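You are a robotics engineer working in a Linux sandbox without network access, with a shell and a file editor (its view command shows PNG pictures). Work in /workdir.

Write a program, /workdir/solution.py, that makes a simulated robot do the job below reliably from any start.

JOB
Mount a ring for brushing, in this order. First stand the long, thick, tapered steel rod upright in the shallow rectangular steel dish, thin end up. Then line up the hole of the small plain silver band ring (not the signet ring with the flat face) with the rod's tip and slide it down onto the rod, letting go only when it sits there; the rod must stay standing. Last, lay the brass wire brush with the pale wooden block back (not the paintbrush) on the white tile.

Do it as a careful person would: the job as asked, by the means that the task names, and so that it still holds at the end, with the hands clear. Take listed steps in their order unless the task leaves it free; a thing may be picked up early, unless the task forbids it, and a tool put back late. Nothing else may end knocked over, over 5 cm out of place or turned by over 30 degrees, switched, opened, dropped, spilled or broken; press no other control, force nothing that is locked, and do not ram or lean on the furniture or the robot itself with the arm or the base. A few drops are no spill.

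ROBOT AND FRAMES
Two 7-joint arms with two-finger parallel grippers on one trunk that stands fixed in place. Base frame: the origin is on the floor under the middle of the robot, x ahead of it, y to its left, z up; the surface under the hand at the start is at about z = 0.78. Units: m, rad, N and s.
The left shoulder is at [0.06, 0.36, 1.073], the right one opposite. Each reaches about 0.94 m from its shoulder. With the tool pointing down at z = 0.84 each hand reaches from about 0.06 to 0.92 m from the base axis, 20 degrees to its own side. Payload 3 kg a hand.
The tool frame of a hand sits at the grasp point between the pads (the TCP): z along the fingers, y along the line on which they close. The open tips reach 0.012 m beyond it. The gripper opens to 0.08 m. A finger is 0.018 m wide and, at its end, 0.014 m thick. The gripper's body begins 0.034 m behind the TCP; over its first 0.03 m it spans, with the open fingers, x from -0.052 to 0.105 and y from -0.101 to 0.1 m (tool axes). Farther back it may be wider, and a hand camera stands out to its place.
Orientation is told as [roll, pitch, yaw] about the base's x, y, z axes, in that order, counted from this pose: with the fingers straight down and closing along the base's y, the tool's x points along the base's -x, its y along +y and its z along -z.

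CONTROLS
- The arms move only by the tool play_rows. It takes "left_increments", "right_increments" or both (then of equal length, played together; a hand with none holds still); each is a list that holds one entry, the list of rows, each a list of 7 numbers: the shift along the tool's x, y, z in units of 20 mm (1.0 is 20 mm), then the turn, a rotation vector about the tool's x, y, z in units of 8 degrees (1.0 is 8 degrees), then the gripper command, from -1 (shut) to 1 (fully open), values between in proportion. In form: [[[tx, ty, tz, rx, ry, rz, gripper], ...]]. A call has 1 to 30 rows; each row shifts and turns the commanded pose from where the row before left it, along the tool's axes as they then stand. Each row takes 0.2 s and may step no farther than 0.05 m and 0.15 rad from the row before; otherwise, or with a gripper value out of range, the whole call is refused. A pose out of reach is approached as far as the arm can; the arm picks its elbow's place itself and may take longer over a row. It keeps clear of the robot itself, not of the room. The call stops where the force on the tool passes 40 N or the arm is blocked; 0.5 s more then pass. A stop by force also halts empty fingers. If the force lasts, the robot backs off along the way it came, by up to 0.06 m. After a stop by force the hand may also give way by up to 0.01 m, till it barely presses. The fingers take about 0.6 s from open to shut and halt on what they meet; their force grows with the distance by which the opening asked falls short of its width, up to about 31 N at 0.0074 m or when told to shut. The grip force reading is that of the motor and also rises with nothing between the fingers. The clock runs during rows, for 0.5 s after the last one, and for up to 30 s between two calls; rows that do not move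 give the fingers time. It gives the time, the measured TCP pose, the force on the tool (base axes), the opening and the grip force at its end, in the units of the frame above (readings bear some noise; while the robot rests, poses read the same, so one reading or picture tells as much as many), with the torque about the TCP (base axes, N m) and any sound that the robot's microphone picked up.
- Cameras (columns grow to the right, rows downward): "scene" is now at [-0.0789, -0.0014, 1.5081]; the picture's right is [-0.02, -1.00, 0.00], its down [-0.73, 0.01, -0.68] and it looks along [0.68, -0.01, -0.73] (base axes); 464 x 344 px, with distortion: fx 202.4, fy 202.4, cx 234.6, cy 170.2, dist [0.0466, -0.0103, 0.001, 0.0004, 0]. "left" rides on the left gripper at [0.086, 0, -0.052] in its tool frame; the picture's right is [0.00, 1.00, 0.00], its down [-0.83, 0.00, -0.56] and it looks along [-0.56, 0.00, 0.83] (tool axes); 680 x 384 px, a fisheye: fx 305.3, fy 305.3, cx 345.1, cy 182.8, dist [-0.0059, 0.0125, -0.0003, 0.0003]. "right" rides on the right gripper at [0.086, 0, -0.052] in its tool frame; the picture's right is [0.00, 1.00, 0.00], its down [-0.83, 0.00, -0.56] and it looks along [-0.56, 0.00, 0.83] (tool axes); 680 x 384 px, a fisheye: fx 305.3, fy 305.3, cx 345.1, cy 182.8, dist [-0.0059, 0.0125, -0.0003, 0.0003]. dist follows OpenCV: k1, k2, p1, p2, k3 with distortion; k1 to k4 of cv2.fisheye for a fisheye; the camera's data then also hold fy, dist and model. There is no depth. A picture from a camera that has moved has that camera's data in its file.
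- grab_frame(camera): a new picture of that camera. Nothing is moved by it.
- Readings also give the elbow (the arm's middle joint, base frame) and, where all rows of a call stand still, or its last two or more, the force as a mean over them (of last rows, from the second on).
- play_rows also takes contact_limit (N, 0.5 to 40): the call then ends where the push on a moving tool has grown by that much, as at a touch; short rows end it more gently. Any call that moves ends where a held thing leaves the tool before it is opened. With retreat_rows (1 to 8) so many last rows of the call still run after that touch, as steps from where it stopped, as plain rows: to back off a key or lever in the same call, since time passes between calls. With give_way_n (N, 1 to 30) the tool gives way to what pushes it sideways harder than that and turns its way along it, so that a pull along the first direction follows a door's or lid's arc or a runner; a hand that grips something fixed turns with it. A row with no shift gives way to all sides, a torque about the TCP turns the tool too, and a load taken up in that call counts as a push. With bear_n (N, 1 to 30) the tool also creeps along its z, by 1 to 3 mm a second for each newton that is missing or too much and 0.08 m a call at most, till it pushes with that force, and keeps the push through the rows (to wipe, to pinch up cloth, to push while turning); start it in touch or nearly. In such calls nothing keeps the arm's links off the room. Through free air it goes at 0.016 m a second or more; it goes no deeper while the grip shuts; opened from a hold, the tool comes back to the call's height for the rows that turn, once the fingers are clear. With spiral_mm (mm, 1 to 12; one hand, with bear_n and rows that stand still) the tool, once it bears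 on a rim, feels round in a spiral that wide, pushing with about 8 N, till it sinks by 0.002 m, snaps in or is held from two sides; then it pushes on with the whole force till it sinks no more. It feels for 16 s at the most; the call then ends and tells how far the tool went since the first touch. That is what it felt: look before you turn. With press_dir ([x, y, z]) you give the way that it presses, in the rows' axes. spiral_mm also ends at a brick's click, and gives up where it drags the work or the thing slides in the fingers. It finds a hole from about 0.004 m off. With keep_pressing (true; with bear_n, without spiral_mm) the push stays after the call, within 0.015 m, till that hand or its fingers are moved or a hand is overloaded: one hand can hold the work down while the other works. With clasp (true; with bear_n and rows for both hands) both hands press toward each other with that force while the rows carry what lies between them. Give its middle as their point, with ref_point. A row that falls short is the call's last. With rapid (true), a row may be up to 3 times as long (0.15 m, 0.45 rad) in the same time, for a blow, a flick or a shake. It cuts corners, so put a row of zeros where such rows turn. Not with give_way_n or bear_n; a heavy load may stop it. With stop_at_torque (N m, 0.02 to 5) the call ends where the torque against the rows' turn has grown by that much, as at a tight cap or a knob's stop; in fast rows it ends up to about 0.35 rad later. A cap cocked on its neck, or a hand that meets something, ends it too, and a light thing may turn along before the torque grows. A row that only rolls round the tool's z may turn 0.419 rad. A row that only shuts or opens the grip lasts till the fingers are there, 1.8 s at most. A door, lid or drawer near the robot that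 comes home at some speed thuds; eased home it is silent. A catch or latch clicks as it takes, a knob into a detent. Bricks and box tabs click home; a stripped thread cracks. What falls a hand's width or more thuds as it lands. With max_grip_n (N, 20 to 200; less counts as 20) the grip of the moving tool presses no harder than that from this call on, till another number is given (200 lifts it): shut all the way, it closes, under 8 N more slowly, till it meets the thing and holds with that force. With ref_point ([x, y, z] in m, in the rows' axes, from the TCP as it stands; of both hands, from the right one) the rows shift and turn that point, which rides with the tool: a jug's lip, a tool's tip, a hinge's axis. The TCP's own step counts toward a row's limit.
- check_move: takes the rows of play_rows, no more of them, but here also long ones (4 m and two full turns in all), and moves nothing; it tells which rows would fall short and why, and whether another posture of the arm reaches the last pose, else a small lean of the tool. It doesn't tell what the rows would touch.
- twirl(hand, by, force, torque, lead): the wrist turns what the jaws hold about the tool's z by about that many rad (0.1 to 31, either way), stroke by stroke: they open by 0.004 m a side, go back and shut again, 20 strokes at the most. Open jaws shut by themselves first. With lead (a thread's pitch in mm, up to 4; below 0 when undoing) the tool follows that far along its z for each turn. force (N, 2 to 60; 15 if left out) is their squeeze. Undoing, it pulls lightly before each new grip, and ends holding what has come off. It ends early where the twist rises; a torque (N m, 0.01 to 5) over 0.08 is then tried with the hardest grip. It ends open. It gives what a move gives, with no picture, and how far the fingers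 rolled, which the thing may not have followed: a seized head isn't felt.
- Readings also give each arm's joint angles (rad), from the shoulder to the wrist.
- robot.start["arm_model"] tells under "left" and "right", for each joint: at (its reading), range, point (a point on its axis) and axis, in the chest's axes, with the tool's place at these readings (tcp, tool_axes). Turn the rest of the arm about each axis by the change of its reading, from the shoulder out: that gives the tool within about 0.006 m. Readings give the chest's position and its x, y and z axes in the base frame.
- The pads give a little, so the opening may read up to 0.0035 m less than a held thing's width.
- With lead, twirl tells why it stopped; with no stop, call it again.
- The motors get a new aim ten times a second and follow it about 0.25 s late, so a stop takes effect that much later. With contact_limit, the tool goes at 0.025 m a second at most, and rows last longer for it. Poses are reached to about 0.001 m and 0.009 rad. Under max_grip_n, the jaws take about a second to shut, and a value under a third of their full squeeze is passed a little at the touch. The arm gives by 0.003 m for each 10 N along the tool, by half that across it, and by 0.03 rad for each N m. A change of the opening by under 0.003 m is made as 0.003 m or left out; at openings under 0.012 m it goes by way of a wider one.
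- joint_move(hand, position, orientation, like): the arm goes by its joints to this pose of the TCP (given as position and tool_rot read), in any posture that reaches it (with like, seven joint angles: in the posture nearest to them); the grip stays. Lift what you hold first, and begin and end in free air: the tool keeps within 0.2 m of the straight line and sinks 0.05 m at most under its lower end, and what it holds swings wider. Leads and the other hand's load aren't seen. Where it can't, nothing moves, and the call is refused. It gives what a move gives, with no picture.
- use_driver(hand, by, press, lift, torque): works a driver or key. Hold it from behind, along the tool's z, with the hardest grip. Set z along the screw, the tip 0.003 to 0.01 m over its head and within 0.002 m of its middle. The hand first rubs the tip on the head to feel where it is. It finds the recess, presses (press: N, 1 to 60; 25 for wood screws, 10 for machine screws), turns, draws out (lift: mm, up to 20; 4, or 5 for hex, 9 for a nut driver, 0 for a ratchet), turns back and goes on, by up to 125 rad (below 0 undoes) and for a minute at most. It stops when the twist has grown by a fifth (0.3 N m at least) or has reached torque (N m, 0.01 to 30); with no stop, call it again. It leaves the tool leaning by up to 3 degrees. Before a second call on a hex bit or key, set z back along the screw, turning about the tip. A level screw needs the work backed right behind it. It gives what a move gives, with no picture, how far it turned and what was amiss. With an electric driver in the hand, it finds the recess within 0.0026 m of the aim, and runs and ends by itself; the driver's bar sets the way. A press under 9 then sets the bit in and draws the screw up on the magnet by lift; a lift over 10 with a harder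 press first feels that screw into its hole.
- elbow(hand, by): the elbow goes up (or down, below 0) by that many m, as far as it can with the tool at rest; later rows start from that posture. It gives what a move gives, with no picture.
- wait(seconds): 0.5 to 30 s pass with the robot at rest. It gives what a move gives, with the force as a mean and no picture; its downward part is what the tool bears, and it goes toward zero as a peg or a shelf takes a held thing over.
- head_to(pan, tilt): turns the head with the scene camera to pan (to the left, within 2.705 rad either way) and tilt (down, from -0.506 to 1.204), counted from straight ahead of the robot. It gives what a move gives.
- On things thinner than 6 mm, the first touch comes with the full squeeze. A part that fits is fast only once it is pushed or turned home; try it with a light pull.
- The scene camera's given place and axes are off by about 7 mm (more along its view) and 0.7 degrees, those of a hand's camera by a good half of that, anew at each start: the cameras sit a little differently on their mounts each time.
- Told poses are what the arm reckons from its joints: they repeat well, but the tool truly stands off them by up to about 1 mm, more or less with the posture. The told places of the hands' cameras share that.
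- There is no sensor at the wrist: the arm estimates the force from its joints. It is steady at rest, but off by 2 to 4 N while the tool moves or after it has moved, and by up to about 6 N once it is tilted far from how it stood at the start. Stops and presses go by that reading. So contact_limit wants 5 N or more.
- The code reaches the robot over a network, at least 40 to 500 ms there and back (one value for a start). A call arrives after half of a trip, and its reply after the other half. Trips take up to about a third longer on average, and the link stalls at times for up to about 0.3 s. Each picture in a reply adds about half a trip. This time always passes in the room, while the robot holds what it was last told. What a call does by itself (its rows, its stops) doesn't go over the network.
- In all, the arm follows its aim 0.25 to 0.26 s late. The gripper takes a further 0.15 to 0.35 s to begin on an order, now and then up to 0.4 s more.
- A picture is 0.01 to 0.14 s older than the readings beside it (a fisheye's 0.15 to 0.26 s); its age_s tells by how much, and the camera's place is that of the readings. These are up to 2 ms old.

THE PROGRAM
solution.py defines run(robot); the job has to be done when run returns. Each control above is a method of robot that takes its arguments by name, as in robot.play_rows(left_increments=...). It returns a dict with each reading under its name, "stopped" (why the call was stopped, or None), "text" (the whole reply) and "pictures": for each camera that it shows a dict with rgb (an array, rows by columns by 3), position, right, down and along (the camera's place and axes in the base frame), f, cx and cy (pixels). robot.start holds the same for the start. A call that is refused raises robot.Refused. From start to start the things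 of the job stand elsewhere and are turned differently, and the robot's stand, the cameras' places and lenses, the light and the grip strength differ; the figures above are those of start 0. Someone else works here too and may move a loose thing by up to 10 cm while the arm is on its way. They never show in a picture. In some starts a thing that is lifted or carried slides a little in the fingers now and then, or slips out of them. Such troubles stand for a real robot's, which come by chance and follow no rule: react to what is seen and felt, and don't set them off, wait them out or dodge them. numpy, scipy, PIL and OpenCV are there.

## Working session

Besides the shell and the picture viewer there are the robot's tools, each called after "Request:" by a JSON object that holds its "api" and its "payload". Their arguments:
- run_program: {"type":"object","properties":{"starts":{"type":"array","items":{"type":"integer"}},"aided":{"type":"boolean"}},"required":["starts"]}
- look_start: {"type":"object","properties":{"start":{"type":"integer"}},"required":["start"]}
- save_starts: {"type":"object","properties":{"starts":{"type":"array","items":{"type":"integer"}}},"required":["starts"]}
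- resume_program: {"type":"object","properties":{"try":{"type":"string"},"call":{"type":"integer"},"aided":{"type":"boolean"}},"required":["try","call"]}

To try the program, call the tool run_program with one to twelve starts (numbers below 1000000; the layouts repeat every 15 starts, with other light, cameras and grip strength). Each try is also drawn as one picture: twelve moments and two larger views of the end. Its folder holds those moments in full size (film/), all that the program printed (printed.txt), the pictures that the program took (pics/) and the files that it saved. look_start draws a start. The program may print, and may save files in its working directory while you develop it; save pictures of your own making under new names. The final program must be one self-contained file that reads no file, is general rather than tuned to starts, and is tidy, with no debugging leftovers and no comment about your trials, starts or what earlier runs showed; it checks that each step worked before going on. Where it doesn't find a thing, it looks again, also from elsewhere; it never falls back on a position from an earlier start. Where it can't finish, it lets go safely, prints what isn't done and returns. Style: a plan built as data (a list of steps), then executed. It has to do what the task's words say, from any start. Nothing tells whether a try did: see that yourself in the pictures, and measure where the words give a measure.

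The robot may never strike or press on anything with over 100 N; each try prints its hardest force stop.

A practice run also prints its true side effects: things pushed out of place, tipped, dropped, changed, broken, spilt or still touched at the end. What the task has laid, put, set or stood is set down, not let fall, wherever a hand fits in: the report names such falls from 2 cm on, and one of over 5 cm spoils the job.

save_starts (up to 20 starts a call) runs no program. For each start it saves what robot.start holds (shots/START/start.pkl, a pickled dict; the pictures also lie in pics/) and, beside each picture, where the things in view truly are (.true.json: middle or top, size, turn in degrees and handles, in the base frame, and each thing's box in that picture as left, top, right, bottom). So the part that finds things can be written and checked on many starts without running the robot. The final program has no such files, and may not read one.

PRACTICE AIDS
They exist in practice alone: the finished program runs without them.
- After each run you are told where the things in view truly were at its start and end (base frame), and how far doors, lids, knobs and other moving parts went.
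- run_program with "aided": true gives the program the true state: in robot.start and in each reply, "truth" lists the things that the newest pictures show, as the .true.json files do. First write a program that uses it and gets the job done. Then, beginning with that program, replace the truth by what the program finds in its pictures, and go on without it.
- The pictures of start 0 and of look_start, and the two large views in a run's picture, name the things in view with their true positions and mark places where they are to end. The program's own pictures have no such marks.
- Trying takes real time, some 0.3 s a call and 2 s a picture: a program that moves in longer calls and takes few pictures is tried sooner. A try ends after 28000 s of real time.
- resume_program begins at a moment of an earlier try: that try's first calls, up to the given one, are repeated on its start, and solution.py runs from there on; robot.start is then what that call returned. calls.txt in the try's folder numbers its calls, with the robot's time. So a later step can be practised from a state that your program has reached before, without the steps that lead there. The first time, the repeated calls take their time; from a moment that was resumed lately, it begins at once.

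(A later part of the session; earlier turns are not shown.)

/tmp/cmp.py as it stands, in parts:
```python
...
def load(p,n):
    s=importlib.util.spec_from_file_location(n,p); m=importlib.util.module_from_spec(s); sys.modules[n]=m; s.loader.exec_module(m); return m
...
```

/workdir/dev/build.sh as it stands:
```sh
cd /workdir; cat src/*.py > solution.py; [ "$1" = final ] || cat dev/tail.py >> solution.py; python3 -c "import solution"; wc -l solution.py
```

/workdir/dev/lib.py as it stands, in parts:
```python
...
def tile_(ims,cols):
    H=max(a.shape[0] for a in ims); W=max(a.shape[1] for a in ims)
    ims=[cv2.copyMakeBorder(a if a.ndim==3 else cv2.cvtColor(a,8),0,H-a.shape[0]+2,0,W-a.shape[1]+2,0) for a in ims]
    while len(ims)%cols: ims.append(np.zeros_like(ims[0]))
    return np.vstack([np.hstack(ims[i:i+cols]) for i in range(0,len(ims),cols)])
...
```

View /workdir/runs/027_start87/film.png

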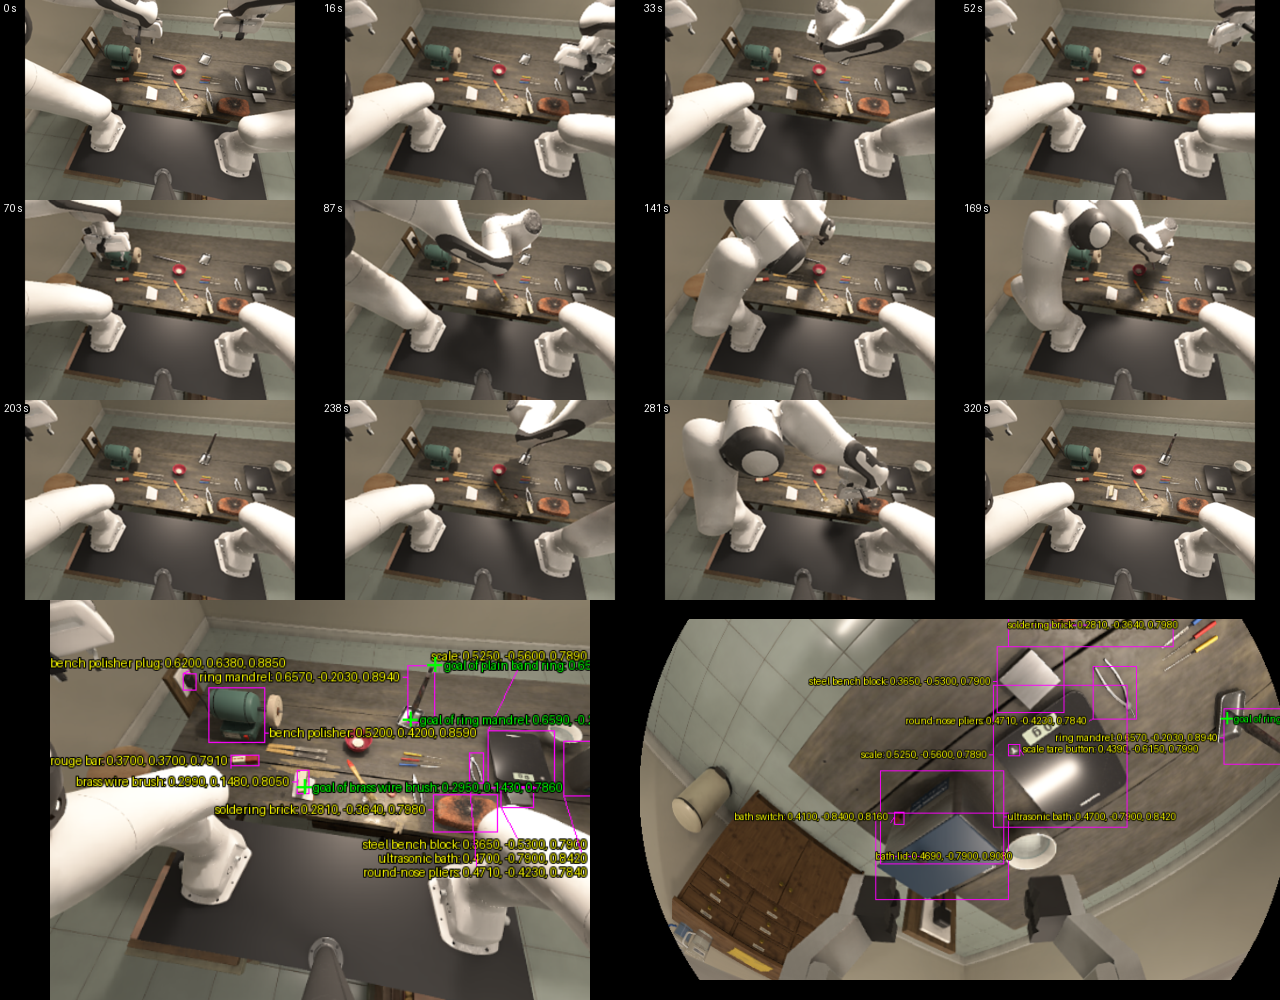

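```bash
cd /workdir; cat > dev/pp.py <<'EOF'
import sys,glob,cv2,os
from lib import tile_
out,cols,scale=sys.argv[1],int(sys.argv[2]),float(sys.argv[3]); ims=[]
for a in sys.argv[4:]:
    d,ns=a.split(':'); fs=sorted(glob.glob(f'/workdir/runs/{d}/pics/*.png'),key=lambda f:int(os.path.basename(f).split('_')[0]))
    for n in ns.split(','):
        f=fs[int(n)] if n[0]=='-' else next(f for f in fs if int(os.path.basename(f).split('_')[0])==int(n))
        im=cv2.resize(cv2.imread(f),None,fx=scale,fy=scale,interpolation=cv2.INTER_AREA); cv2.putText(im,d[9:]+' '+os.path.basename(f),(3,14),0,0.5,(0,255,255),1); ims.append(im)
cv2.imwrite(out,tile_(ims,cols))
EOF
dev/py dev/pp.py /tmp/o.png 2 1 027_start87:200,203; for s in 85 86; do ls runs/027_start$s/pics/*.png | xargs -n1 basename | sed 's/.png//' | tr '\n' ' '; echo; done; sed -n 112,160p runs/027_start86/calls.txt | tr '\n' ';'
```

```text
000_left 000_right 000_scene 008_right 013_right 018_right 023_right 029_right 034_right 040_right 044_right 050_right 062_left 067_left 072_left 077_left 083_left 088_left 094_left 099_left 105_left 112_left 117_left 132_left 137_left 143_left 146_left 157_left 169_right 174_right 178_right 182_right 188_right 192_right 198_right 202_right 208_right 218_left 222_left 226_left 231_left 236_left 240_left 246_left 250_left 255_left 264_left 267_left 280_left 283_left 286_left 303_left 306_left 319_right 332_right 340_right 
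000_left 000_right 000_scene 008_right 013_right 018_right 023_right 029_right 034_right 040_right 045_right 051_right 063_left 068_left 073_left 078_left 084_left 089_left 095_left 100_left 106_left 121_right 125_right 141_right 146_right 151_right 155_right 166_right 170_right 175_right 179_right 185_right 189_right 195_right 199_right 204_right 214_left 219_left 223_left 227_left 233_left 237_left 242_left 247_left 252_left 260_left 263_left 278_left 281_left 284_left 294_left 297_left 309_right 324_right 331_right 
112 194.4 s play_rows;113 196.7 s play_rows;114 198.1 s wait;115 198.5 s grab_frame;116 202.1 s play_rows;117 207.2 s play_rows;118 208.7 s wait;119 209.1 s grab_frame;120 211.8 s play_rows;121 213.5 s play_rows;122 216.0 s play_rows;123 217.3 s wait;124 217.8 s grab_frame;125 219.9 s play_rows;126 221.3 s wait;127 221.7 s grab_frame;128 226.6 s joint_move;129 228.7 s play_rows;130 230.6 s play_rows;131 232.0 s play_rows;132 234.2 s joint_move;133 236.0 s joint_move;134 237.1 s play_rows;135 238.5 s wait;136 238.9 s grab_frame;137 241.2 s joint_move;138 242.3 s play_rows;139 243.7 s wait;140 244.1 s grab_frame;141 246.6 s joint_move;142 247.8 s play_rows;143 249.1 s wait;144 249.5 s grab_frame;145 252.0 s joint_move;146 253.1 s play_rows;147 254.5 s wait;148 254.9 s grab_frame;149 257.2 s joint_move;150 258.8 s joint_move;151 259.9 s play_rows;152 261.4 s wait;153 261.8 s grab_frame;154 264.4 s joint_move;155 265.5 s play_rows;156 267.0 s wait;157 267.4 s grab_frame;158 269.6 s joint_move;159 271.3 s joint_move;160 272.4 s play_rows;
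```

View /tmp/o.png

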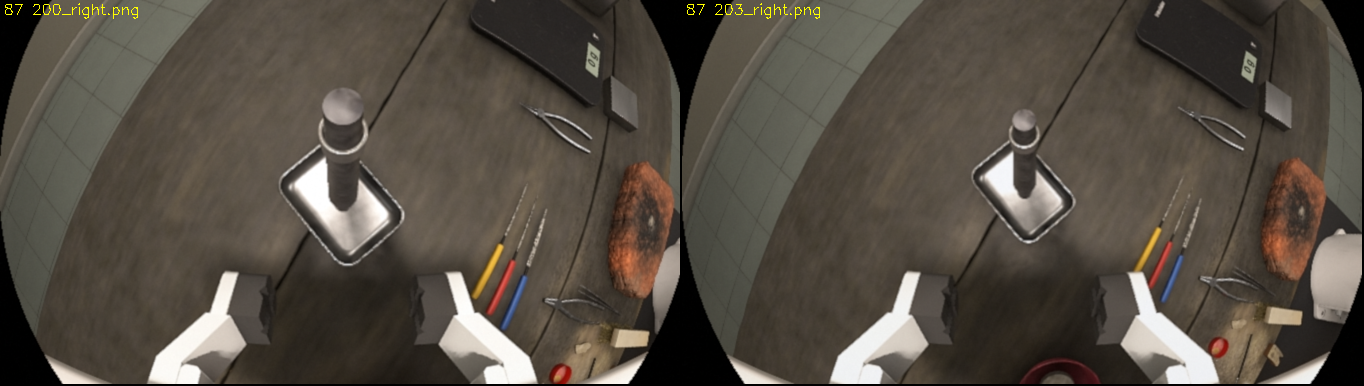

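```bash
cd /workdir; dev/py dev/pp.py /tmp/o.png 2 1 027_start85:157,264 027_start86:260,297
```

```text
(no output)
```

View /tmp/o.png

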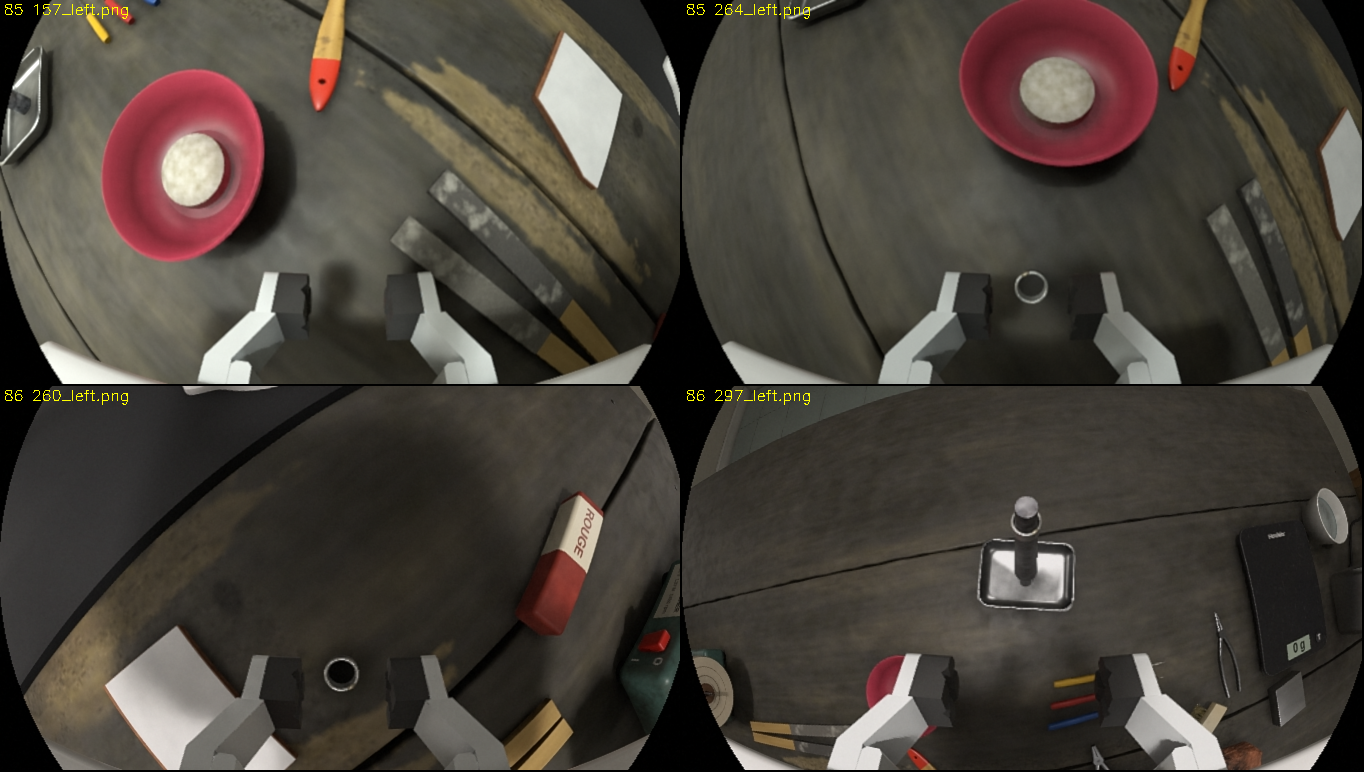

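Request:
{"api": "run_program", "payload": {"starts": [89,90,91,92,93]}}

```text
start 89: the program ran to its end; ended at 384 s after 244 calls; force stops 0; side effects: none; picture: runs/028_start89/film.png
truly, at the start (base frame, m): ring mandrel middle [0.662, -0.148, 0.789], turned 93.0 degrees; done dish top [0.559, -0.266, 0.784], turned -95.0 degrees; plain band ring middle [0.258, 0.273, 0.786], turned 149.0 degrees; brass wire brush middle [0.241, -0.223, 0.798], turned -165.0 degrees; white tile top [0.295, 0.143, 0.786], turned -94.0 degrees; polishing mop middle [0.52, 0.283, 0.888], turned to -0.0 degrees (shut 0.0, open 360.0); steel dish middle [0.559, -0.266, 0.789], turned -95.0 degrees; square needle file middle [0.489, -0.254, 0.783], turned -92.0 degrees; fine emery stick middle [0.454, 0.2, 0.783], turned -89.0 degrees; pink plastic bowl middle [0.505, -0.015, 0.8], turned -90.0 degrees; borax cake middle [0.505, -0.015, 0.794], turned -90.0 degrees; coarse emery stick middle [0.428, 0.2, 0.783], turned -93.0 degrees; round needle file middle [0.467, -0.246, 0.783], turned -89.0 degrees; round-nose pliers handle middle [0.464, -0.411, 0.783], turned to 0.0 degrees (shut 0.0, open 28.0); round-nose pliers middle [0.471, -0.423, 0.784], turned 6.0 degrees; flat needle file middle [0.445, -0.238, 0.783], turned -86.0 degrees
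truly, at the end (base frame, m): ring mandrel middle [0.556, -0.262, 0.894], turned -5.0 degrees; done dish top [0.559, -0.266, 0.784], turned -95.0 degrees; plain band ring middle [0.556, -0.262, 0.979], turned -69.0 degrees; brass wire brush middle [0.298, 0.149, 0.805], turned -176.0 degrees; white tile top [0.295, 0.143, 0.786], turned -94.0 degrees; bath lid middle [0.469, -0.79, 0.908], turned to -0.0 degrees (shut 0.0, open 105.0); steel bench block middle [0.365, -0.53, 0.79], turned -82.0 degrees; scale tare button middle [0.439, -0.615, 0.799], slid to -0.0 (shut 0.0, open 0.002); bench polisher middle [0.52, 0.42, 0.859], turned -90.0 degrees; ultrasonic bath middle [0.47, -0.79, 0.842], turned -90.0 degrees; bench polisher plug middle [0.62, 0.638, 0.885], turned 0.0 degrees; soldering brick middle [0.281, -0.364, 0.798], turned -90.0 degrees; scale middle [0.525, -0.56, 0.789], turned -90.0 degrees; bath switch middle [0.41, -0.84, 0.816], turned to 13.0 degrees (shut 13.0, open -13.0); polisher switch middle [0.455, 0.385, 0.809], turned to 13.0 degrees (shut 13.0, open -13.0); rouge bar middle [0.37, 0.37, 0.791], turned -75.0 degrees
truly, parts that move: polishing mop turns from 0 (shut) to 360 (open) degrees: -0 at the start, -0 to -0 on the way, -0 at the end; round-nose pliers handle turns from 0 (shut) to 28 (open) degrees: 0 at the start, 0 to 0 on the way, 0 at the end; polisher switch turns from 13 (shut) to -13 (open) degrees: 13 at the start, 13 to 13 on the way, 13 at the end; flat-nose pliers handle turns from 0 (shut) to 28 (open) degrees: 0 at the start, 0 to 0 on the way, 0 at the end; tweezers arm turns from 0 (shut) to 4 (open) degrees: 0 at the start, 0 to 0 on the way, 0 at the end; scale tare button slides from 0 (shut) to 2 (open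) mm: -0 at the start, -0 to -0 on the way, -0 at the end; bath lid turns from 0 (shut) to 105 (open) degrees: -0 at the start, -0 to -0 on the way, -0 at the end; bath switch turns from 13 (shut) to -13 (open) degrees: 13 at the start, 13 to 13 on the way, 13 at the end

start 90: the program ran to its end; ended at 359 s after 205 calls; force stops 0; side effects: none; picture: runs/028_start90/film.png
truly, at the start (base frame, m): ring mandrel middle [0.669, 0.069, 0.789], turned -118.0 degrees; done dish top [0.664, -0.157, 0.784], turned 144.0 degrees; plain band ring middle [0.401, 0.166, 0.786], turned 73.0 degrees; brass wire brush middle [0.241, -0.224, 0.798], turned -165.0 degrees; white tile top [0.295, 0.143, 0.786], turned -94.0 degrees; polishing mop middle [0.52, 0.283, 0.888], turned to -0.0 degrees (shut 0.0, open 360.0); fine emery stick middle [0.454, 0.199, 0.783], turned -89.0 degrees; coarse emery stick middle [0.428, 0.199, 0.783], turned -93.0 degrees; bench polisher middle [0.52, 0.42, 0.859], turned -90.0 degrees; polisher switch middle [0.456, 0.385, 0.809], turned to 13.0 degrees (shut 13.0, open -13.0); square needle file middle [0.489, -0.254, 0.783], turned -92.0 degrees; round needle file middle [0.467, -0.246, 0.783], turned -89.0 degrees; flat needle file middle [0.445, -0.238, 0.783], turned -86.0 degrees; rouge bar middle [0.37, 0.37, 0.791], turned -75.0 degrees; pink plastic bowl middle [0.505, -0.015, 0.8], turned -90.0 degrees; borax cake middle [0.505, -0.015, 0.794], turned -90.0 degrees
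truly, at the end (base frame, m): ring mandrel middle [0.663, -0.156, 0.894], turned 23.0 degrees; done dish top [0.664, -0.157, 0.784], turned 144.0 degrees; brass wire brush middle [0.3, 0.146, 0.805], turned -176.0 degrees; white tile top [0.295, 0.143, 0.786], turned -94.0 degrees; bath lid middle [0.469, -0.79, 0.908], turned to -0.0 degrees (shut 0.0, open 105.0); steel bench block middle [0.365, -0.53, 0.79], turned -82.0 degrees; scale tare button middle [0.439, -0.615, 0.799], slid to -0.0 (shut 0.0, open 0.002); bench polisher middle [0.52, 0.42, 0.859], turned -90.0 degrees; ultrasonic bath middle [0.47, -0.79, 0.842], turned -90.0 degrees; bench polisher plug middle [0.62, 0.637, 0.885], turned 0.0 degrees; soldering brick middle [0.281, -0.364, 0.798], turned -90.0 degrees; scale middle [0.525, -0.56, 0.789], turned -90.0 degrees; bath switch middle [0.41, -0.84, 0.816], turned to 13.0 degrees (shut 13.0, open -13.0); polisher switch middle [0.456, 0.385, 0.809], turned to 13.0 degrees (shut 13.0, open -13.0); rouge bar middle [0.37, 0.37, 0.791], turned -75.0 degrees; round-nose pliers middle [0.47, -0.423, 0.784], turned 6.0 degrees
truly, parts that move: polishing mop turns from 0 (shut) to 360 (open) degrees: -0 at the start, -0 to -0 on the way, -0 at the end; polisher switch turns from 13 (shut) to -13 (open) degrees: 13 at the start, 13 to 13 on the way, 13 at the end; flat-nose pliers handle turns from 0 (shut) to 28 (open) degrees: 0 at the start, 0 to 0 on the way, 0 at the end; round-nose pliers handle turns from 0 (shut) to 28 (open) degrees: 0 at the start, 0 to 0 on the way, 0 at the end; scale tare button slides from 0 (shut) to 2 (open) mm: -0 at the start, -0 to -0 on the way, -0 at the end; tweezers arm turns from 0 (shut) to 4 (open) degrees: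 0 at the start, 0 to 0 on the way, 0 at the end; bath lid turns from 0 (shut) to 105 (open) degrees: -0 at the start, -0 to -0 on the way, -0 at the end; catch drawer slides from 0 (shut) to 270 (open) mm: 0 at the start, 0 to 0 on the way, 0 at the end

start 91: the program ran to its end; ended at 348 s after 219 calls; force stops 0; side effects: none; picture: runs/028_start91/film.png
truly, at the start (base frame, m): ring mandrel middle [0.635, 0.089, 0.79], turned 87.0 degrees; done dish top [0.648, -0.292, 0.784], turned -45.0 degrees; plain band ring middle [0.324, 0.091, 0.786], turned -77.0 degrees; brass wire brush middle [0.241, -0.224, 0.798], turned -165.0 degrees; white tile top [0.295, 0.143, 0.786], turned -94.0 degrees; polishing mop middle [0.52, 0.283, 0.888], turned to -0.0 degrees (shut 0.0, open 360.0); bench polisher middle [0.52, 0.42, 0.859], turned -90.0 degrees; fine emery stick middle [0.454, 0.199, 0.783], turned -89.0 degrees; coarse emery stick middle [0.428, 0.199, 0.783], turned -93.0 degrees; polisher switch middle [0.456, 0.385, 0.809], turned to 13.0 degrees (shut 13.0, open -13.0); square needle file middle [0.489, -0.254, 0.783], turned -92.0 degrees; round needle file middle [0.467, -0.246, 0.783], turned -89.0 degrees; flat needle file middle [0.445, -0.238, 0.783], turned -86.0 degrees; steel dish middle [0.648, -0.292, 0.789], turned -45.0 degrees; pink plastic bowl middle [0.505, -0.015, 0.8], turned -90.0 degrees; borax cake middle [0.505, -0.015, 0.794], turned -90.0 degrees
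truly, at the end (base frame, m): ring mandrel middle [0.647, -0.291, 0.894], turned 33.0 degrees; done dish top [0.648, -0.292, 0.784], turned -45.0 degrees; plain band ring middle [0.647, -0.291, 0.979], turned 103.0 degrees; brass wire brush middle [0.299, 0.148, 0.805], turned -175.0 degrees; white tile top [0.295, 0.143, 0.786], turned -94.0 degrees; bath lid middle [0.469, -0.79, 0.908], turned to -0.0 degrees (shut 0.0, open 105.0); steel bench block middle [0.365, -0.53, 0.79], turned -82.0 degrees; scale tare button middle [0.439, -0.615, 0.799], slid to -0.0 (shut 0.0, open 0.002); bench polisher middle [0.52, 0.42, 0.859], turned -90.0 degrees; ultrasonic bath middle [0.47, -0.79, 0.842], turned -90.0 degrees; bench polisher plug middle [0.62, 0.637, 0.885], turned 0.0 degrees; soldering brick middle [0.281, -0.364, 0.798], turned -90.0 degrees; scale middle [0.525, -0.56, 0.789], turned -90.0 degrees; bath switch middle [0.41, -0.84, 0.816], turned to 13.0 degrees (shut 13.0, open -13.0); polisher switch middle [0.456, 0.385, 0.809], turned to 13.0 degrees (shut 13.0, open -13.0); rouge bar middle [0.37, 0.37, 0.791], turned -75.0 degrees
truly, parts that move: polishing mop turns from 0 (shut) to 360 (open) degrees: -0 at the start, -0 to -0 on the way, -0 at the end; polisher switch turns from 13 (shut) to -13 (open) degrees: 13 at the start, 13 to 13 on the way, 13 at the end; flat-nose pliers handle turns from 0 (shut) to 28 (open) degrees: 0 at the start, 0 to 0 on the way, 0 at the end; round-nose pliers handle turns from 0 (shut) to 28 (open) degrees: 0 at the start, 0 to 0 on the way, 0 at the end; scale tare button slides from 0 (shut) to 2 (open) mm: -0 at the start, -0 to -0 on the way, -0 at the end; tweezers arm turns from 0 (shut) to 4 (open)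 degrees: 0 at the start, 0 to 0 on the way, 0 at the end; bath lid turns from 0 (shut) to 105 (open) degrees: -0 at the start, -0 to -0 on the way, -0 at the end; catch drawer slides from 0 (shut) to 270 (open) mm: 0 at the start, 0 to 0 on the way, 0 at the end

start 92: the program ran to its end; ended at 291 s after 205 calls; force stops 0; side effects: none; picture: runs/028_start92/film.png
truly, at the start (base frame, m): ring mandrel middle [0.613, 0.072, 0.79], turned 4.0 degrees; done dish top [0.604, -0.184, 0.784], turned -122.0 degrees; plain band ring middle [0.472, 0.065, 0.786], turned -5.0 degrees; brass wire brush middle [0.24, -0.211, 0.798], turned 11.0 degrees; white tile top [0.295, 0.143, 0.786], turned -94.0 degrees; polishing mop middle [0.52, 0.283, 0.888], turned to -0.0 degrees (shut 0.0, open 360.0); square needle file middle [0.489, -0.254, 0.783], turned -92.0 degrees; steel dish middle [0.604, -0.184, 0.789], turned -122.0 degrees; round needle file middle [0.467, -0.246, 0.783], turned -89.0 degrees; flat needle file middle [0.445, -0.238, 0.783], turned -86.0 degrees; pink plastic bowl middle [0.505, -0.015, 0.8], turned -90.0 degrees; borax cake middle [0.505, -0.015, 0.794], turned -90.0 degrees; flat-nose pliers handle middle [0.35, -0.217, 0.783], turned to 0.0 degrees (shut 0.0, open 28.0); flat-nose pliers middle [0.35, -0.228, 0.784], turned 9.0 degrees; fine emery stick middle [0.454, 0.199, 0.783], turned -89.0 degrees; coarse emery stick middle [0.428, 0.199, 0.783], turned -93.0 degrees
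truly, at the end (base frame, m): ring mandrel middle [0.606, -0.187, 0.894], turned 135.0 degrees; done dish top [0.604, -0.184, 0.784], turned -122.0 degrees; brass wire brush middle [0.299, 0.146, 0.805], turned 5.0 degrees; white tile top [0.295, 0.143, 0.786], turned -94.0 degrees; bath lid middle [0.469, -0.79, 0.908], turned to -0.0 degrees (shut 0.0, open 105.0); steel bench block middle [0.365, -0.53, 0.79], turned -82.0 degrees; scale tare button middle [0.439, -0.615, 0.799], slid to -0.0 (shut 0.0, open 0.002); bench polisher middle [0.52, 0.42, 0.859], turned -90.0 degrees; ultrasonic bath middle [0.47, -0.79, 0.842], turned -90.0 degrees; bench polisher plug middle [0.62, 0.637, 0.885], turned 0.0 degrees; soldering brick middle [0.281, -0.364, 0.798], turned -90.0 degrees; scale middle [0.525, -0.56, 0.789], turned -90.0 degrees; bath switch middle [0.41, -0.84, 0.816], turned to 13.0 degrees (shut 13.0, open -13.0); rouge bar middle [0.37, 0.37, 0.791], turned -75.0 degrees; polisher switch middle [0.456, 0.385, 0.809], turned to 13.0 degrees (shut 13.0, open -13.0); round-nose pliers middle [0.47, -0.423, 0.784], turned 6.0 degrees
truly, parts that move: polishing mop turns from 0 (shut) to 360 (open) degrees: -0 at the start, -0 to -0 on the way, -0 at the end; flat-nose pliers handle turns from 0 (shut) to 28 (open) degrees: 0 at the start, 0 to 0 on the way, 0 at the end; round-nose pliers handle turns from 0 (shut) to 28 (open) degrees: 0 at the start, 0 to 0 on the way, 0 at the end; scale tare button slides from 0 (shut) to 2 (open) mm: -0 at the start, -0 to -0 on the way, -0 at the end; tweezers arm turns from 0 (shut) to 4 (open) degrees: 0 at the start, 0 to 0 on the way, 0 at the end; bath lid turns from 0 (shut) to 105 (open) degrees: -0 at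 the start, -0 to -0 on the way, -0 at the end; polisher switch turns from 13 (shut) to -13 (open) degrees: 13 at the start, 13 to 13 on the way, 13 at the end; catch drawer slides from 0 (shut) to 270 (open) mm: 0 at the start, 0 to 0 on the way, 0 at the end

start 93: the program ran to its end; ended at 493 s after 309 calls; force stops 0; side effects: none; picture: runs/028_start93/film.png
truly, at the start (base frame, m): ring mandrel middle [0.685, 0.071, 0.789], turned -162.0 degrees; done dish top [0.623, -0.273, 0.784], turned 27.0 degrees; plain band ring middle [0.271, 0.25, 0.786], turned 74.0 degrees; brass wire brush middle [0.386, -0.164, 0.798], turned 124.0 degrees; white tile top [0.295, 0.143, 0.786], turned -94.0 degrees; polishing mop middle [0.52, 0.283, 0.888], turned to -0.0 degrees (shut 0.0, open 360.0); bench polisher middle [0.52, 0.42, 0.859], turned -90.0 degrees; polisher switch middle [0.455, 0.385, 0.809], turned to 13.0 degrees (shut 13.0, open -13.0); steel dish middle [0.623, -0.273, 0.789], turned 27.0 degrees; square needle file middle [0.489, -0.254, 0.783], turned -92.0 degrees; fine emery stick middle [0.454, 0.2, 0.783], turned -89.0 degrees; round needle file middle [0.467, -0.246, 0.783], turned -89.0 degrees; coarse emery stick middle [0.428, 0.2, 0.783], turned -93.0 degrees; pink plastic bowl middle [0.505, -0.015, 0.8], turned -90.0 degrees; flat needle file middle [0.445, -0.238, 0.783], turned -86.0 degrees; borax cake middle [0.505, -0.015, 0.794], turned -90.0 degrees
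truly, at the end (base frame, m): ring mandrel middle [0.62, -0.27, 0.894], turned 33.0 degrees; done dish top [0.623, -0.273, 0.784], turned 27.0 degrees; plain band ring middle [0.62, -0.271, 0.979], turned 21.0 degrees; brass wire brush middle [0.298, 0.147, 0.805], turned 5.0 degrees; white tile top [0.295, 0.143, 0.786], turned -94.0 degrees; bath lid middle [0.469, -0.79, 0.908], turned to -0.0 degrees (shut 0.0, open 105.0); steel bench block middle [0.365, -0.53, 0.79], turned -82.0 degrees; scale tare button middle [0.439, -0.615, 0.799], slid to -0.0 (shut 0.0, open 0.002); bench polisher middle [0.52, 0.42, 0.859], turned -90.0 degrees; ultrasonic bath middle [0.47, -0.79, 0.842], turned -90.0 degrees; bench polisher plug middle [0.62, 0.638, 0.885], turned 0.0 degrees; soldering brick middle [0.281, -0.364, 0.798], turned -90.0 degrees; scale middle [0.525, -0.56, 0.789], turned -90.0 degrees; bath switch middle [0.41, -0.84, 0.816], turned to 13.0 degrees (shut 13.0, open -13.0); rouge bar middle [0.37, 0.37, 0.791], turned -75.0 degrees; round-nose pliers middle [0.471, -0.423, 0.784], turned 6.0 degrees
truly, parts that move: polishing mop turns from 0 (shut) to 360 (open) degrees: -0 at the start, -0 to -0 on the way, -0 at the end; polisher switch turns from 13 (shut) to -13 (open) degrees: 13 at the start, 13 to 13 on the way, 13 at the end; flat-nose pliers handle turns from 0 (shut) to 28 (open) degrees: 0 at the start, 0 to 0 on the way, 0 at the end; round-nose pliers handle turns from 0 (shut) to 28 (open) degrees: 0 at the start, 0 to 0 on the way, 0 at the end; catch drawer slides from 0 (shut) to 270 (open) mm: 0 at the start, 0 to 0 on the way, 0 at the end; scale tare button slides from 0 (shut) to 2 (open) mm: -0 at the start, -0 to -0 on the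 way, -0 at the end; tweezers arm turns from 0 (shut) to 4 (open) degrees: 0 at the start, 0 to 0 on the way, 0 at the end; bath lid turns from 0 (shut) to 105 (open) degrees: -0 at the start, -0 to -0 on the way, -0 at the end
Could not slide the ring onto the rod: the ring is not to be seen
```

```bash
cd /workdir; for s in 89 90 91 92 93; do echo "$s: $(ls runs/028_start$s/pics/*.png | xargs -n1 basename | sed 's/.png//' | tail -n +22 | tr '\n' ' ')"; done; dev/py dev/pp.py /tmp/o.png 2 1 028_start90:-5,-4 028_start92:-5,-4
```

```text
89: 116_right 120_right 133_right 138_right 144_right 147_right 157_right 161_right 179_right 182_right 185_right 199_right 202_right 205_right 214_right 217_right 220_right 240_right 243_right 255_left 269_left 277_left 
90: 119_right 124_right 137_right 142_right 147_right 151_right 158_right 161_right 175_right 179_right 182_right 199_right 202_right 215_left 229_left 237_left 
91: 116_right 121_right 136_right 141_right 146_right 150_right 161_right 164_right 180_right 183_right 186_right 213_right 216_right 228_left 242_left 250_left 
92: 113_right 117_right 133_right 138_right 143_right 147_right 157_right 160_right 173_right 176_right 179_right 196_right 199_right 211_left 225_left 233_left 
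93: 118_right 122_right 137_right 142_right 148_right 151_right 161_right 172_right 176_right 180_right 186_right 190_right 195_right 200_right 204_right 210_right 220_left 224_left 228_left 233_left 238_left 242_left 248_left 252_left 257_left 269_right 273_right 289_right 292_right 295_right 314_right 317_right 324_right 338_right 345_right 
```

View /tmp/o.png

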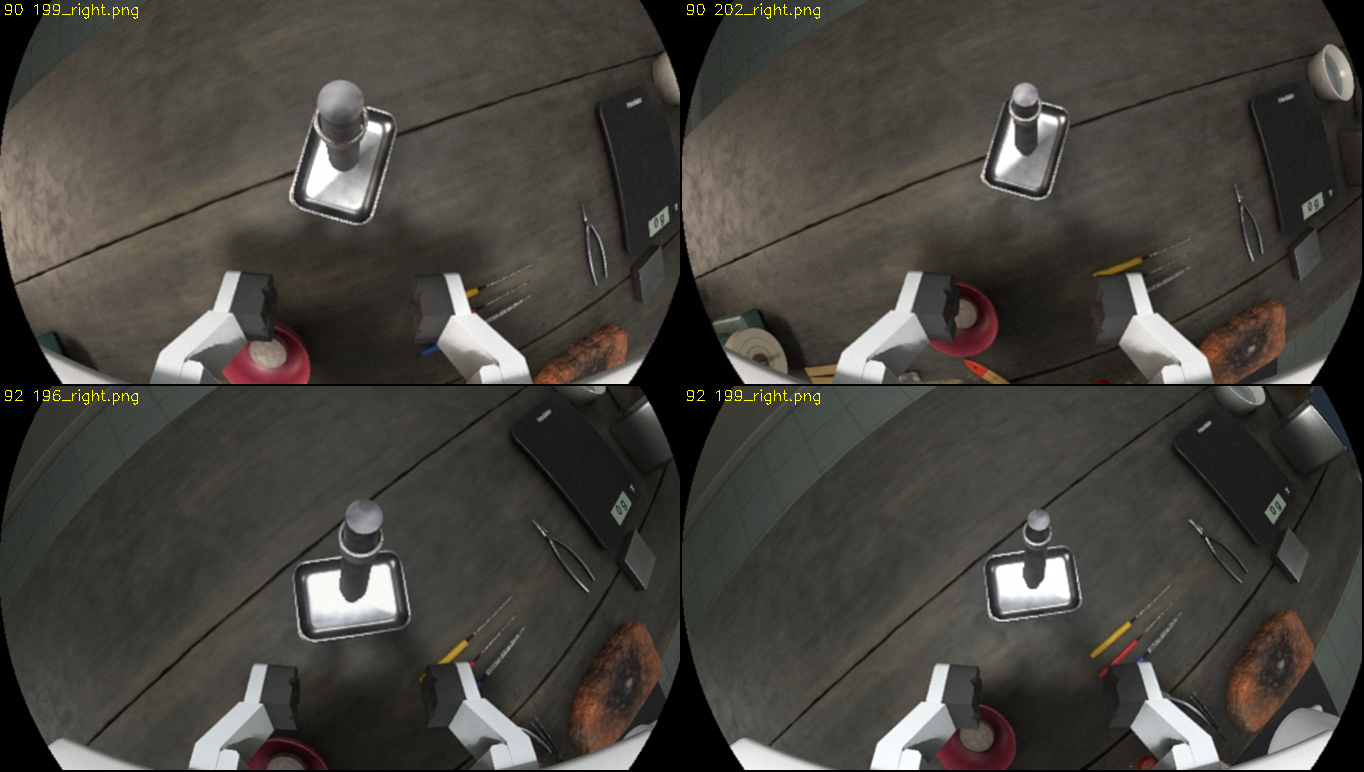

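```bash
cd /workdir; dev/py dev/pp.py /tmp/o.png 2 1 028_start89:161,182,202,217 028_start93:161,269; grep -E "^1(4[5-9]|[5-9][0-9]) |^20[0-9] " runs/028_start89/calls.txt | tr '\n' ';'; cat runs/028_start89/pics/182_right.json; ls runs/028_start89 runs/028_start89/film; for f in 161 269; do python3 -c "
import json;print(json.load(open('runs/028_start93/pics/${f}_right.json'))['position'])"; done
```

```text
145 230.4 s joint_move;146 231.7 s joint_move;147 233.0 s joint_move;148 233.9 s play_rows;149 236.5 s play_rows;150 237.7 s wait;151 237.9 s grab_frame;152 239.4 s play_rows;153 240.7 s wait;154 240.9 s grab_frame;155 242.4 s play_rows;156 243.6 s wait;157 243.8 s grab_frame;158 247.4 s play_rows;159 249.5 s play_rows;160 250.8 s wait;161 251.7 s play_rows;162 253.8 s play_rows;163 255.2 s wait;164 256.9 s play_rows;165 259.3 s play_rows;166 261.7 s play_rows;167 263.2 s play_rows;168 264.4 s wait;169 264.6 s grab_frame;170 266.2 s play_rows;171 267.5 s wait;172 267.7 s grab_frame;173 269.1 s play_rows;174 270.4 s wait;175 270.6 s grab_frame;176 274.2 s play_rows;177 276.3 s play_rows;178 277.6 s wait;179 278.9 s play_rows;180 280.6 s play_rows;181 282.1 s play_rows;182 283.4 s wait;183 283.6 s grab_frame;184 285.1 s play_rows;185 286.3 s wait;186 286.6 s grab_frame;187 288.1 s play_rows;188 289.3 s wait;189 289.6 s grab_frame;190 293.1 s play_rows;191 295.2 s play_rows;192 296.4 s wait;193 297.4 s play_rows;194 299.6 s play_rows;195 300.8 s wait;196 301.8 s play_rows;197 303.9 s play_rows;198 305.2 s wait;199 306.3 s play_rows;200 308.5 s play_rows;201 309.7 s wait;202 311.4 s play_rows;203 317.0 s play_rows;204 318.5 s play_rows;205 320.4 s play_rows;206 321.7 s wait;207 321.9 s grab_frame;208 323.4 s play_rows;209 324.6 s wait;{"position": [0.5481, -0.2134, 1.1313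], "right": [-0.9852, -0.1715, -0.0038], "down": [-0.1681, 0.9693, -0.1792], "along": [0.0345, -0.176, -0.9838], "f": 305.3, "cx": 345.1, "cy": 182.8, "fy": 305.3, "dist": [-0.0059, 0.0125, -0.0003, 0.0003], "model": "fisheye", "age_s": 0.208}runs/028_start89:
calls.txt
film
film.png
pics
printed.txt
solution.py

runs/028_start89/film:
00_0s.png
01_16s.png
02_41s.png
03_58s.png
04_75s.png
05_98s.png
06_149s.png
07_188s.png
08_224s.png
09_263s.png
10_329s.png
11_384s.png
[0.2487, 0.2882, 0.9381]
[0.3807, 0.2712, 0.9445]
```

View /tmp/o.png

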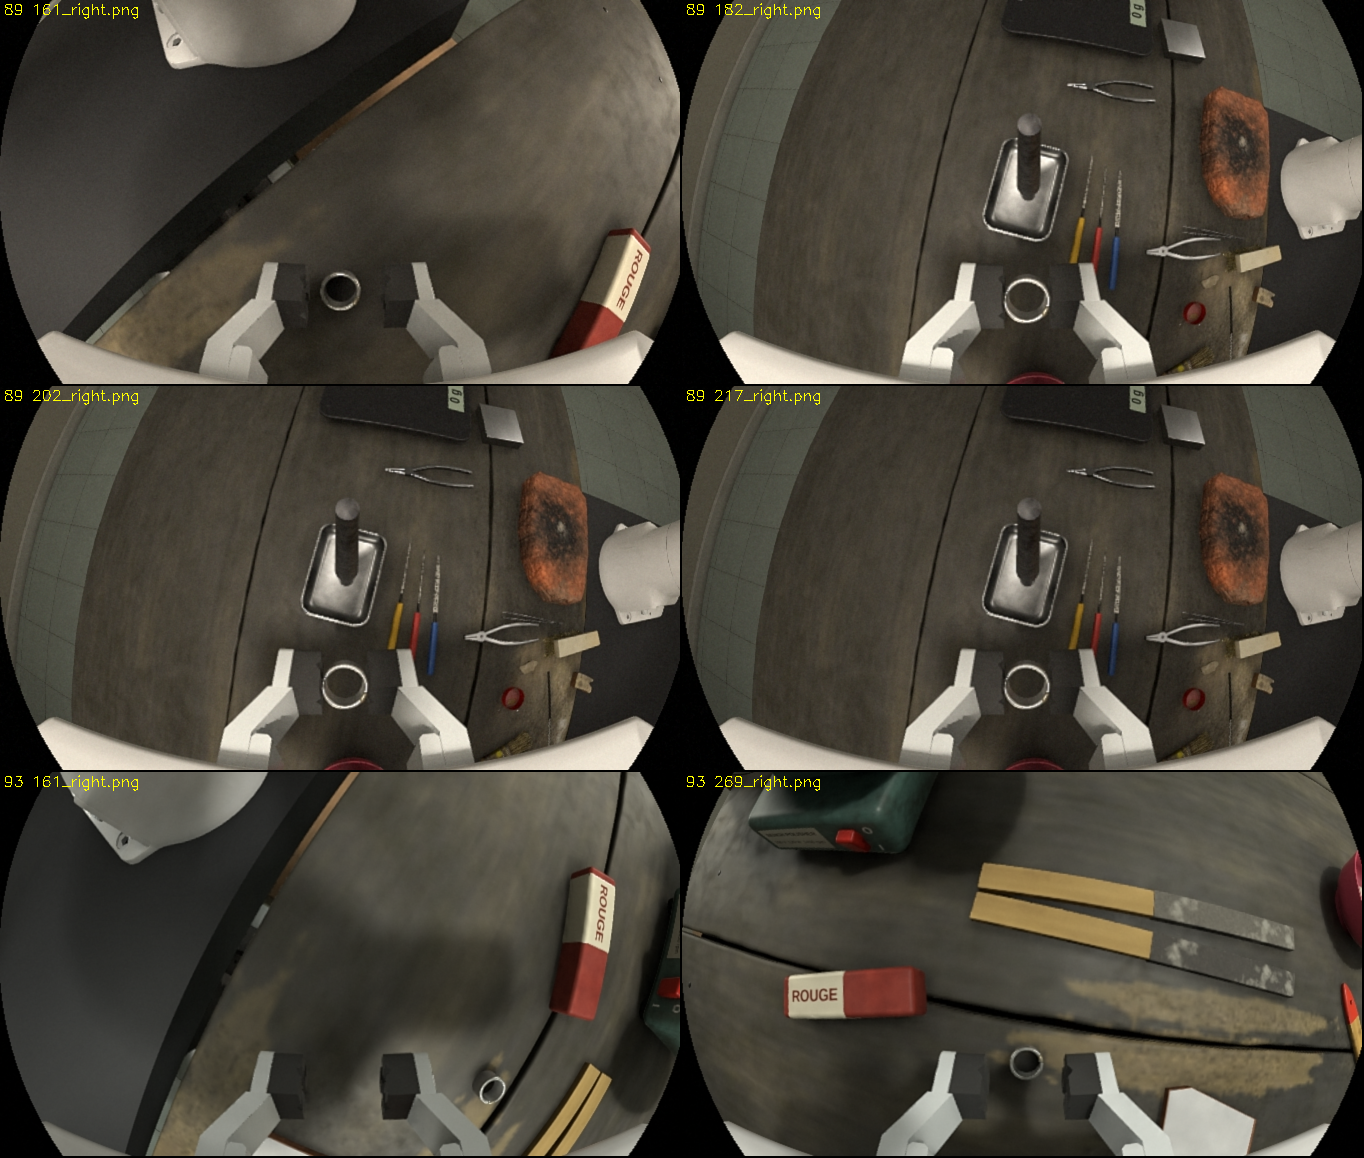

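```bash
cd /workdir; sh dev/build.sh
```

```text
1626 solution.py
```

Request:
{"api": "run_program", "payload": {"starts": [89], "aided": true}}

```text
start 89: the program ran to its end; ended at 317 s after 204 calls; force stops 0; side effects: none; picture: runs/029_start89/film.png
truly, at the start (base frame, m): ring mandrel middle [0.662, -0.148, 0.789], turned 93.0 degrees; done dish top [0.559, -0.266, 0.784], turned -95.0 degrees; plain band ring middle [0.258, 0.273, 0.786], turned 149.0 degrees; brass wire brush middle [0.241, -0.223, 0.798], turned -165.0 degrees; white tile top [0.295, 0.143, 0.786], turned -94.0 degrees; polishing mop middle [0.52, 0.283, 0.888], turned to -0.0 degrees (shut 0.0, open 360.0); steel dish middle [0.559, -0.266, 0.789], turned -95.0 degrees; square needle file middle [0.489, -0.254, 0.783], turned -92.0 degrees; fine emery stick middle [0.454, 0.2, 0.783], turned -89.0 degrees; pink plastic bowl middle [0.505, -0.015, 0.8], turned -90.0 degrees; borax cake middle [0.505, -0.015, 0.794], turned -90.0 degrees; coarse emery stick middle [0.428, 0.2, 0.783], turned -93.0 degrees; round needle file middle [0.467, -0.246, 0.783], turned -89.0 degrees; round-nose pliers handle middle [0.464, -0.411, 0.783], turned to 0.0 degrees (shut 0.0, open 28.0); round-nose pliers middle [0.471, -0.423, 0.784], turned 6.0 degrees; flat needle file middle [0.445, -0.238, 0.783], turned -86.0 degrees
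truly, at the end (base frame, m): ring mandrel middle [0.557, -0.263, 0.894], turned -110.0 degrees; done dish top [0.559, -0.266, 0.784], turned -95.0 degrees; plain band ring middle [0.557, -0.263, 0.979], turned -91.0 degrees; brass wire brush middle [0.298, 0.148, 0.805], turned -175.0 degrees; white tile top [0.295, 0.143, 0.786], turned -94.0 degrees; bath lid middle [0.469, -0.79, 0.908], turned to -0.0 degrees (shut 0.0, open 105.0); steel bench block middle [0.365, -0.53, 0.79], turned -82.0 degrees; scale tare button middle [0.439, -0.615, 0.799], slid to -0.0 (shut 0.0, open 0.002); bench polisher middle [0.52, 0.42, 0.859], turned -90.0 degrees; ultrasonic bath middle [0.47, -0.79, 0.842], turned -90.0 degrees; bench polisher plug middle [0.62, 0.638, 0.885], turned 0.0 degrees; soldering brick middle [0.281, -0.364, 0.798], turned -90.0 degrees; scale middle [0.525, -0.56, 0.789], turned -90.0 degrees; bath switch middle [0.41, -0.84, 0.816], turned to 13.0 degrees (shut 13.0, open -13.0); polisher switch middle [0.455, 0.385, 0.809], turned to 13.0 degrees (shut 13.0, open -13.0); rouge bar middle [0.37, 0.37, 0.791], turned -75.0 degrees
truly, parts that move: polishing mop turns from 0 (shut) to 360 (open) degrees: -0 at the start, -0 to -0 on the way, -0 at the end; round-nose pliers handle turns from 0 (shut) to 28 (open) degrees: 0 at the start, 0 to 0 on the way, 0 at the end; polisher switch turns from 13 (shut) to -13 (open) degrees: 13 at the start, 13 to 13 on the way, 13 at the end; flat-nose pliers handle turns from 0 (shut) to 28 (open) degrees: 0 at the start, 0 to 0 on the way, 0 at the end; tweezers arm turns from 0 (shut) to 4 (open) degrees: 0 at the start, 0 to 0 on the way, 0 at the end; scale tare button slides from 0 (shut) to 2 (open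) mm: -0 at the start, -0 to -0 on the way, -0 at the end; bath lid turns from 0 (shut) to 105 (open) degrees: -0 at the start, -0 to -0 on the way, -0 at the end; bath switch turns from 13 (shut) to -13 (open) degrees: 13 at the start, 13 to 13 on the way, 13 at the end
END clock 316.8
```

```bash
cd /workdir; cp /tmp/final_027.py solution.py; sed -n '/take_ring/,/ring_on_rod/p' runs/029_start89/log.txt | cut -c1-230
```

```text
  look 24 call 132 take_ring [0.2575 0.274  0.8468] w 0.026 {'ring': ([0.258, 0.273, 0.786], 0, 149.0)}
   locate ring -> Found([0.2574 0.2749 0.792 ] yaw-7.8 s1.24) 0.0s
  look 25 call 135 take_ring [0.2569 0.2752 0.817 ] w 0.026 {'ring': ([0.258, 0.273, 0.786], 0, 149.0)}
   locate ring -> Found([0.2575 0.2744 0.792 ] yaw-0.7 s0.95) 0.0s
   go Route(right m-2.07 d4.71 az-90 q[ 1.1   0.44 -0.5   2.19 -0.34  0.95 -0.71]) clock 213.7
    jm 141 [0.291  0.2147 0.867 ] 1.3s
    jm 142 [0.3255 0.1551 0.867 ] 1.3s
    jm 143 [0.3599 0.0955 0.867 ] 1.3s
    jm 144 [0.3944 0.0359 0.867 ] 1.3s
    jm 145 [ 0.4288 -0.0237  0.867 ] 1.3s
    jm 146 [ 0.4632 -0.0833  0.867 ] 1.3s
    jm 147 [ 0.4977 -0.1429  0.867 ] 1.3s
  look 26 call 151 line_up_ring [ 0.4975 -0.2131  1.0348] w 0.016 {'ring': ([0.497, -0.212, 1.024], 0, -91.0)}
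  look 27 call 154 line_up_ring [ 0.5572 -0.188   1.0345] w 0.016 {'ring': ([0.557, -0.187, 1.024], 0, -91.0)}
  look 28 call 157 line_up_ring [ 0.6178 -0.2133  1.0347] w 0.016 {'ring': ([0.618, -0.212, 1.024], 0, -91.0)}
   fit_standing_rod  -> ([ 0.5563 -0.2605  1.0039], 0.763) 0.4s
     score 1.54 [-0.0022  0.0006 -0.0018 -0.0049]
     score 1.54 [-0.0022  0.0006 -0.0018 -0.0044]
   fit_held_ring  -> Placement([-8.8392  0.8041  6.7297] [ 0.5646 -0.0008 -0.8254]) 1.0s
    home [-0.0997  0.061  -0.1766]
  ALIGN [0. 0.] tilt 0 resid [-0.0997  0.061  -0.1766]
  STOP call 163 play_rows stopped in row 25 (right hand): the force on the tool changed by as much as was asked; the [([0.5566, -0.2647, 0.9893], [-3.3, 2.0, 1.5], 0.016)]
  look 29 call 167 mount_ring [ 0.5569 -0.205   0.9885] w 0.0448 {'ring': ([0.557, -0.263, 0.979], 0, -91.0)}
  look 30 call 170 mount_ring [ 0.5571 -0.1847  1.0487] w 0.0448 {'ring': ([0.557, -0.263, 0.979], 0, -91.0)}
   fit_standing_rod  -> ([ 0.556  -0.2592  1.0096], 0.710) 0.3s
   ring_on_rod  -> 0.397 0.0s
```

```bash
cd /workdir; cat > solution.py <<'EOF'
def run(robot):
    s = robot.start
    print(s.get("stopped"), s["right_position"], s["right_tool_rot"], s["right_contact_force"], s["right_gripper_width"])
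    r = robot.grab_frame(camera="right")
    print([(t["name"], t.get("centre"), t.get("tilt")) for t in r["truth"] if "ring" in t["name"] and "brick" not in t["name"]])
EOF
```

```text
(no output)
```

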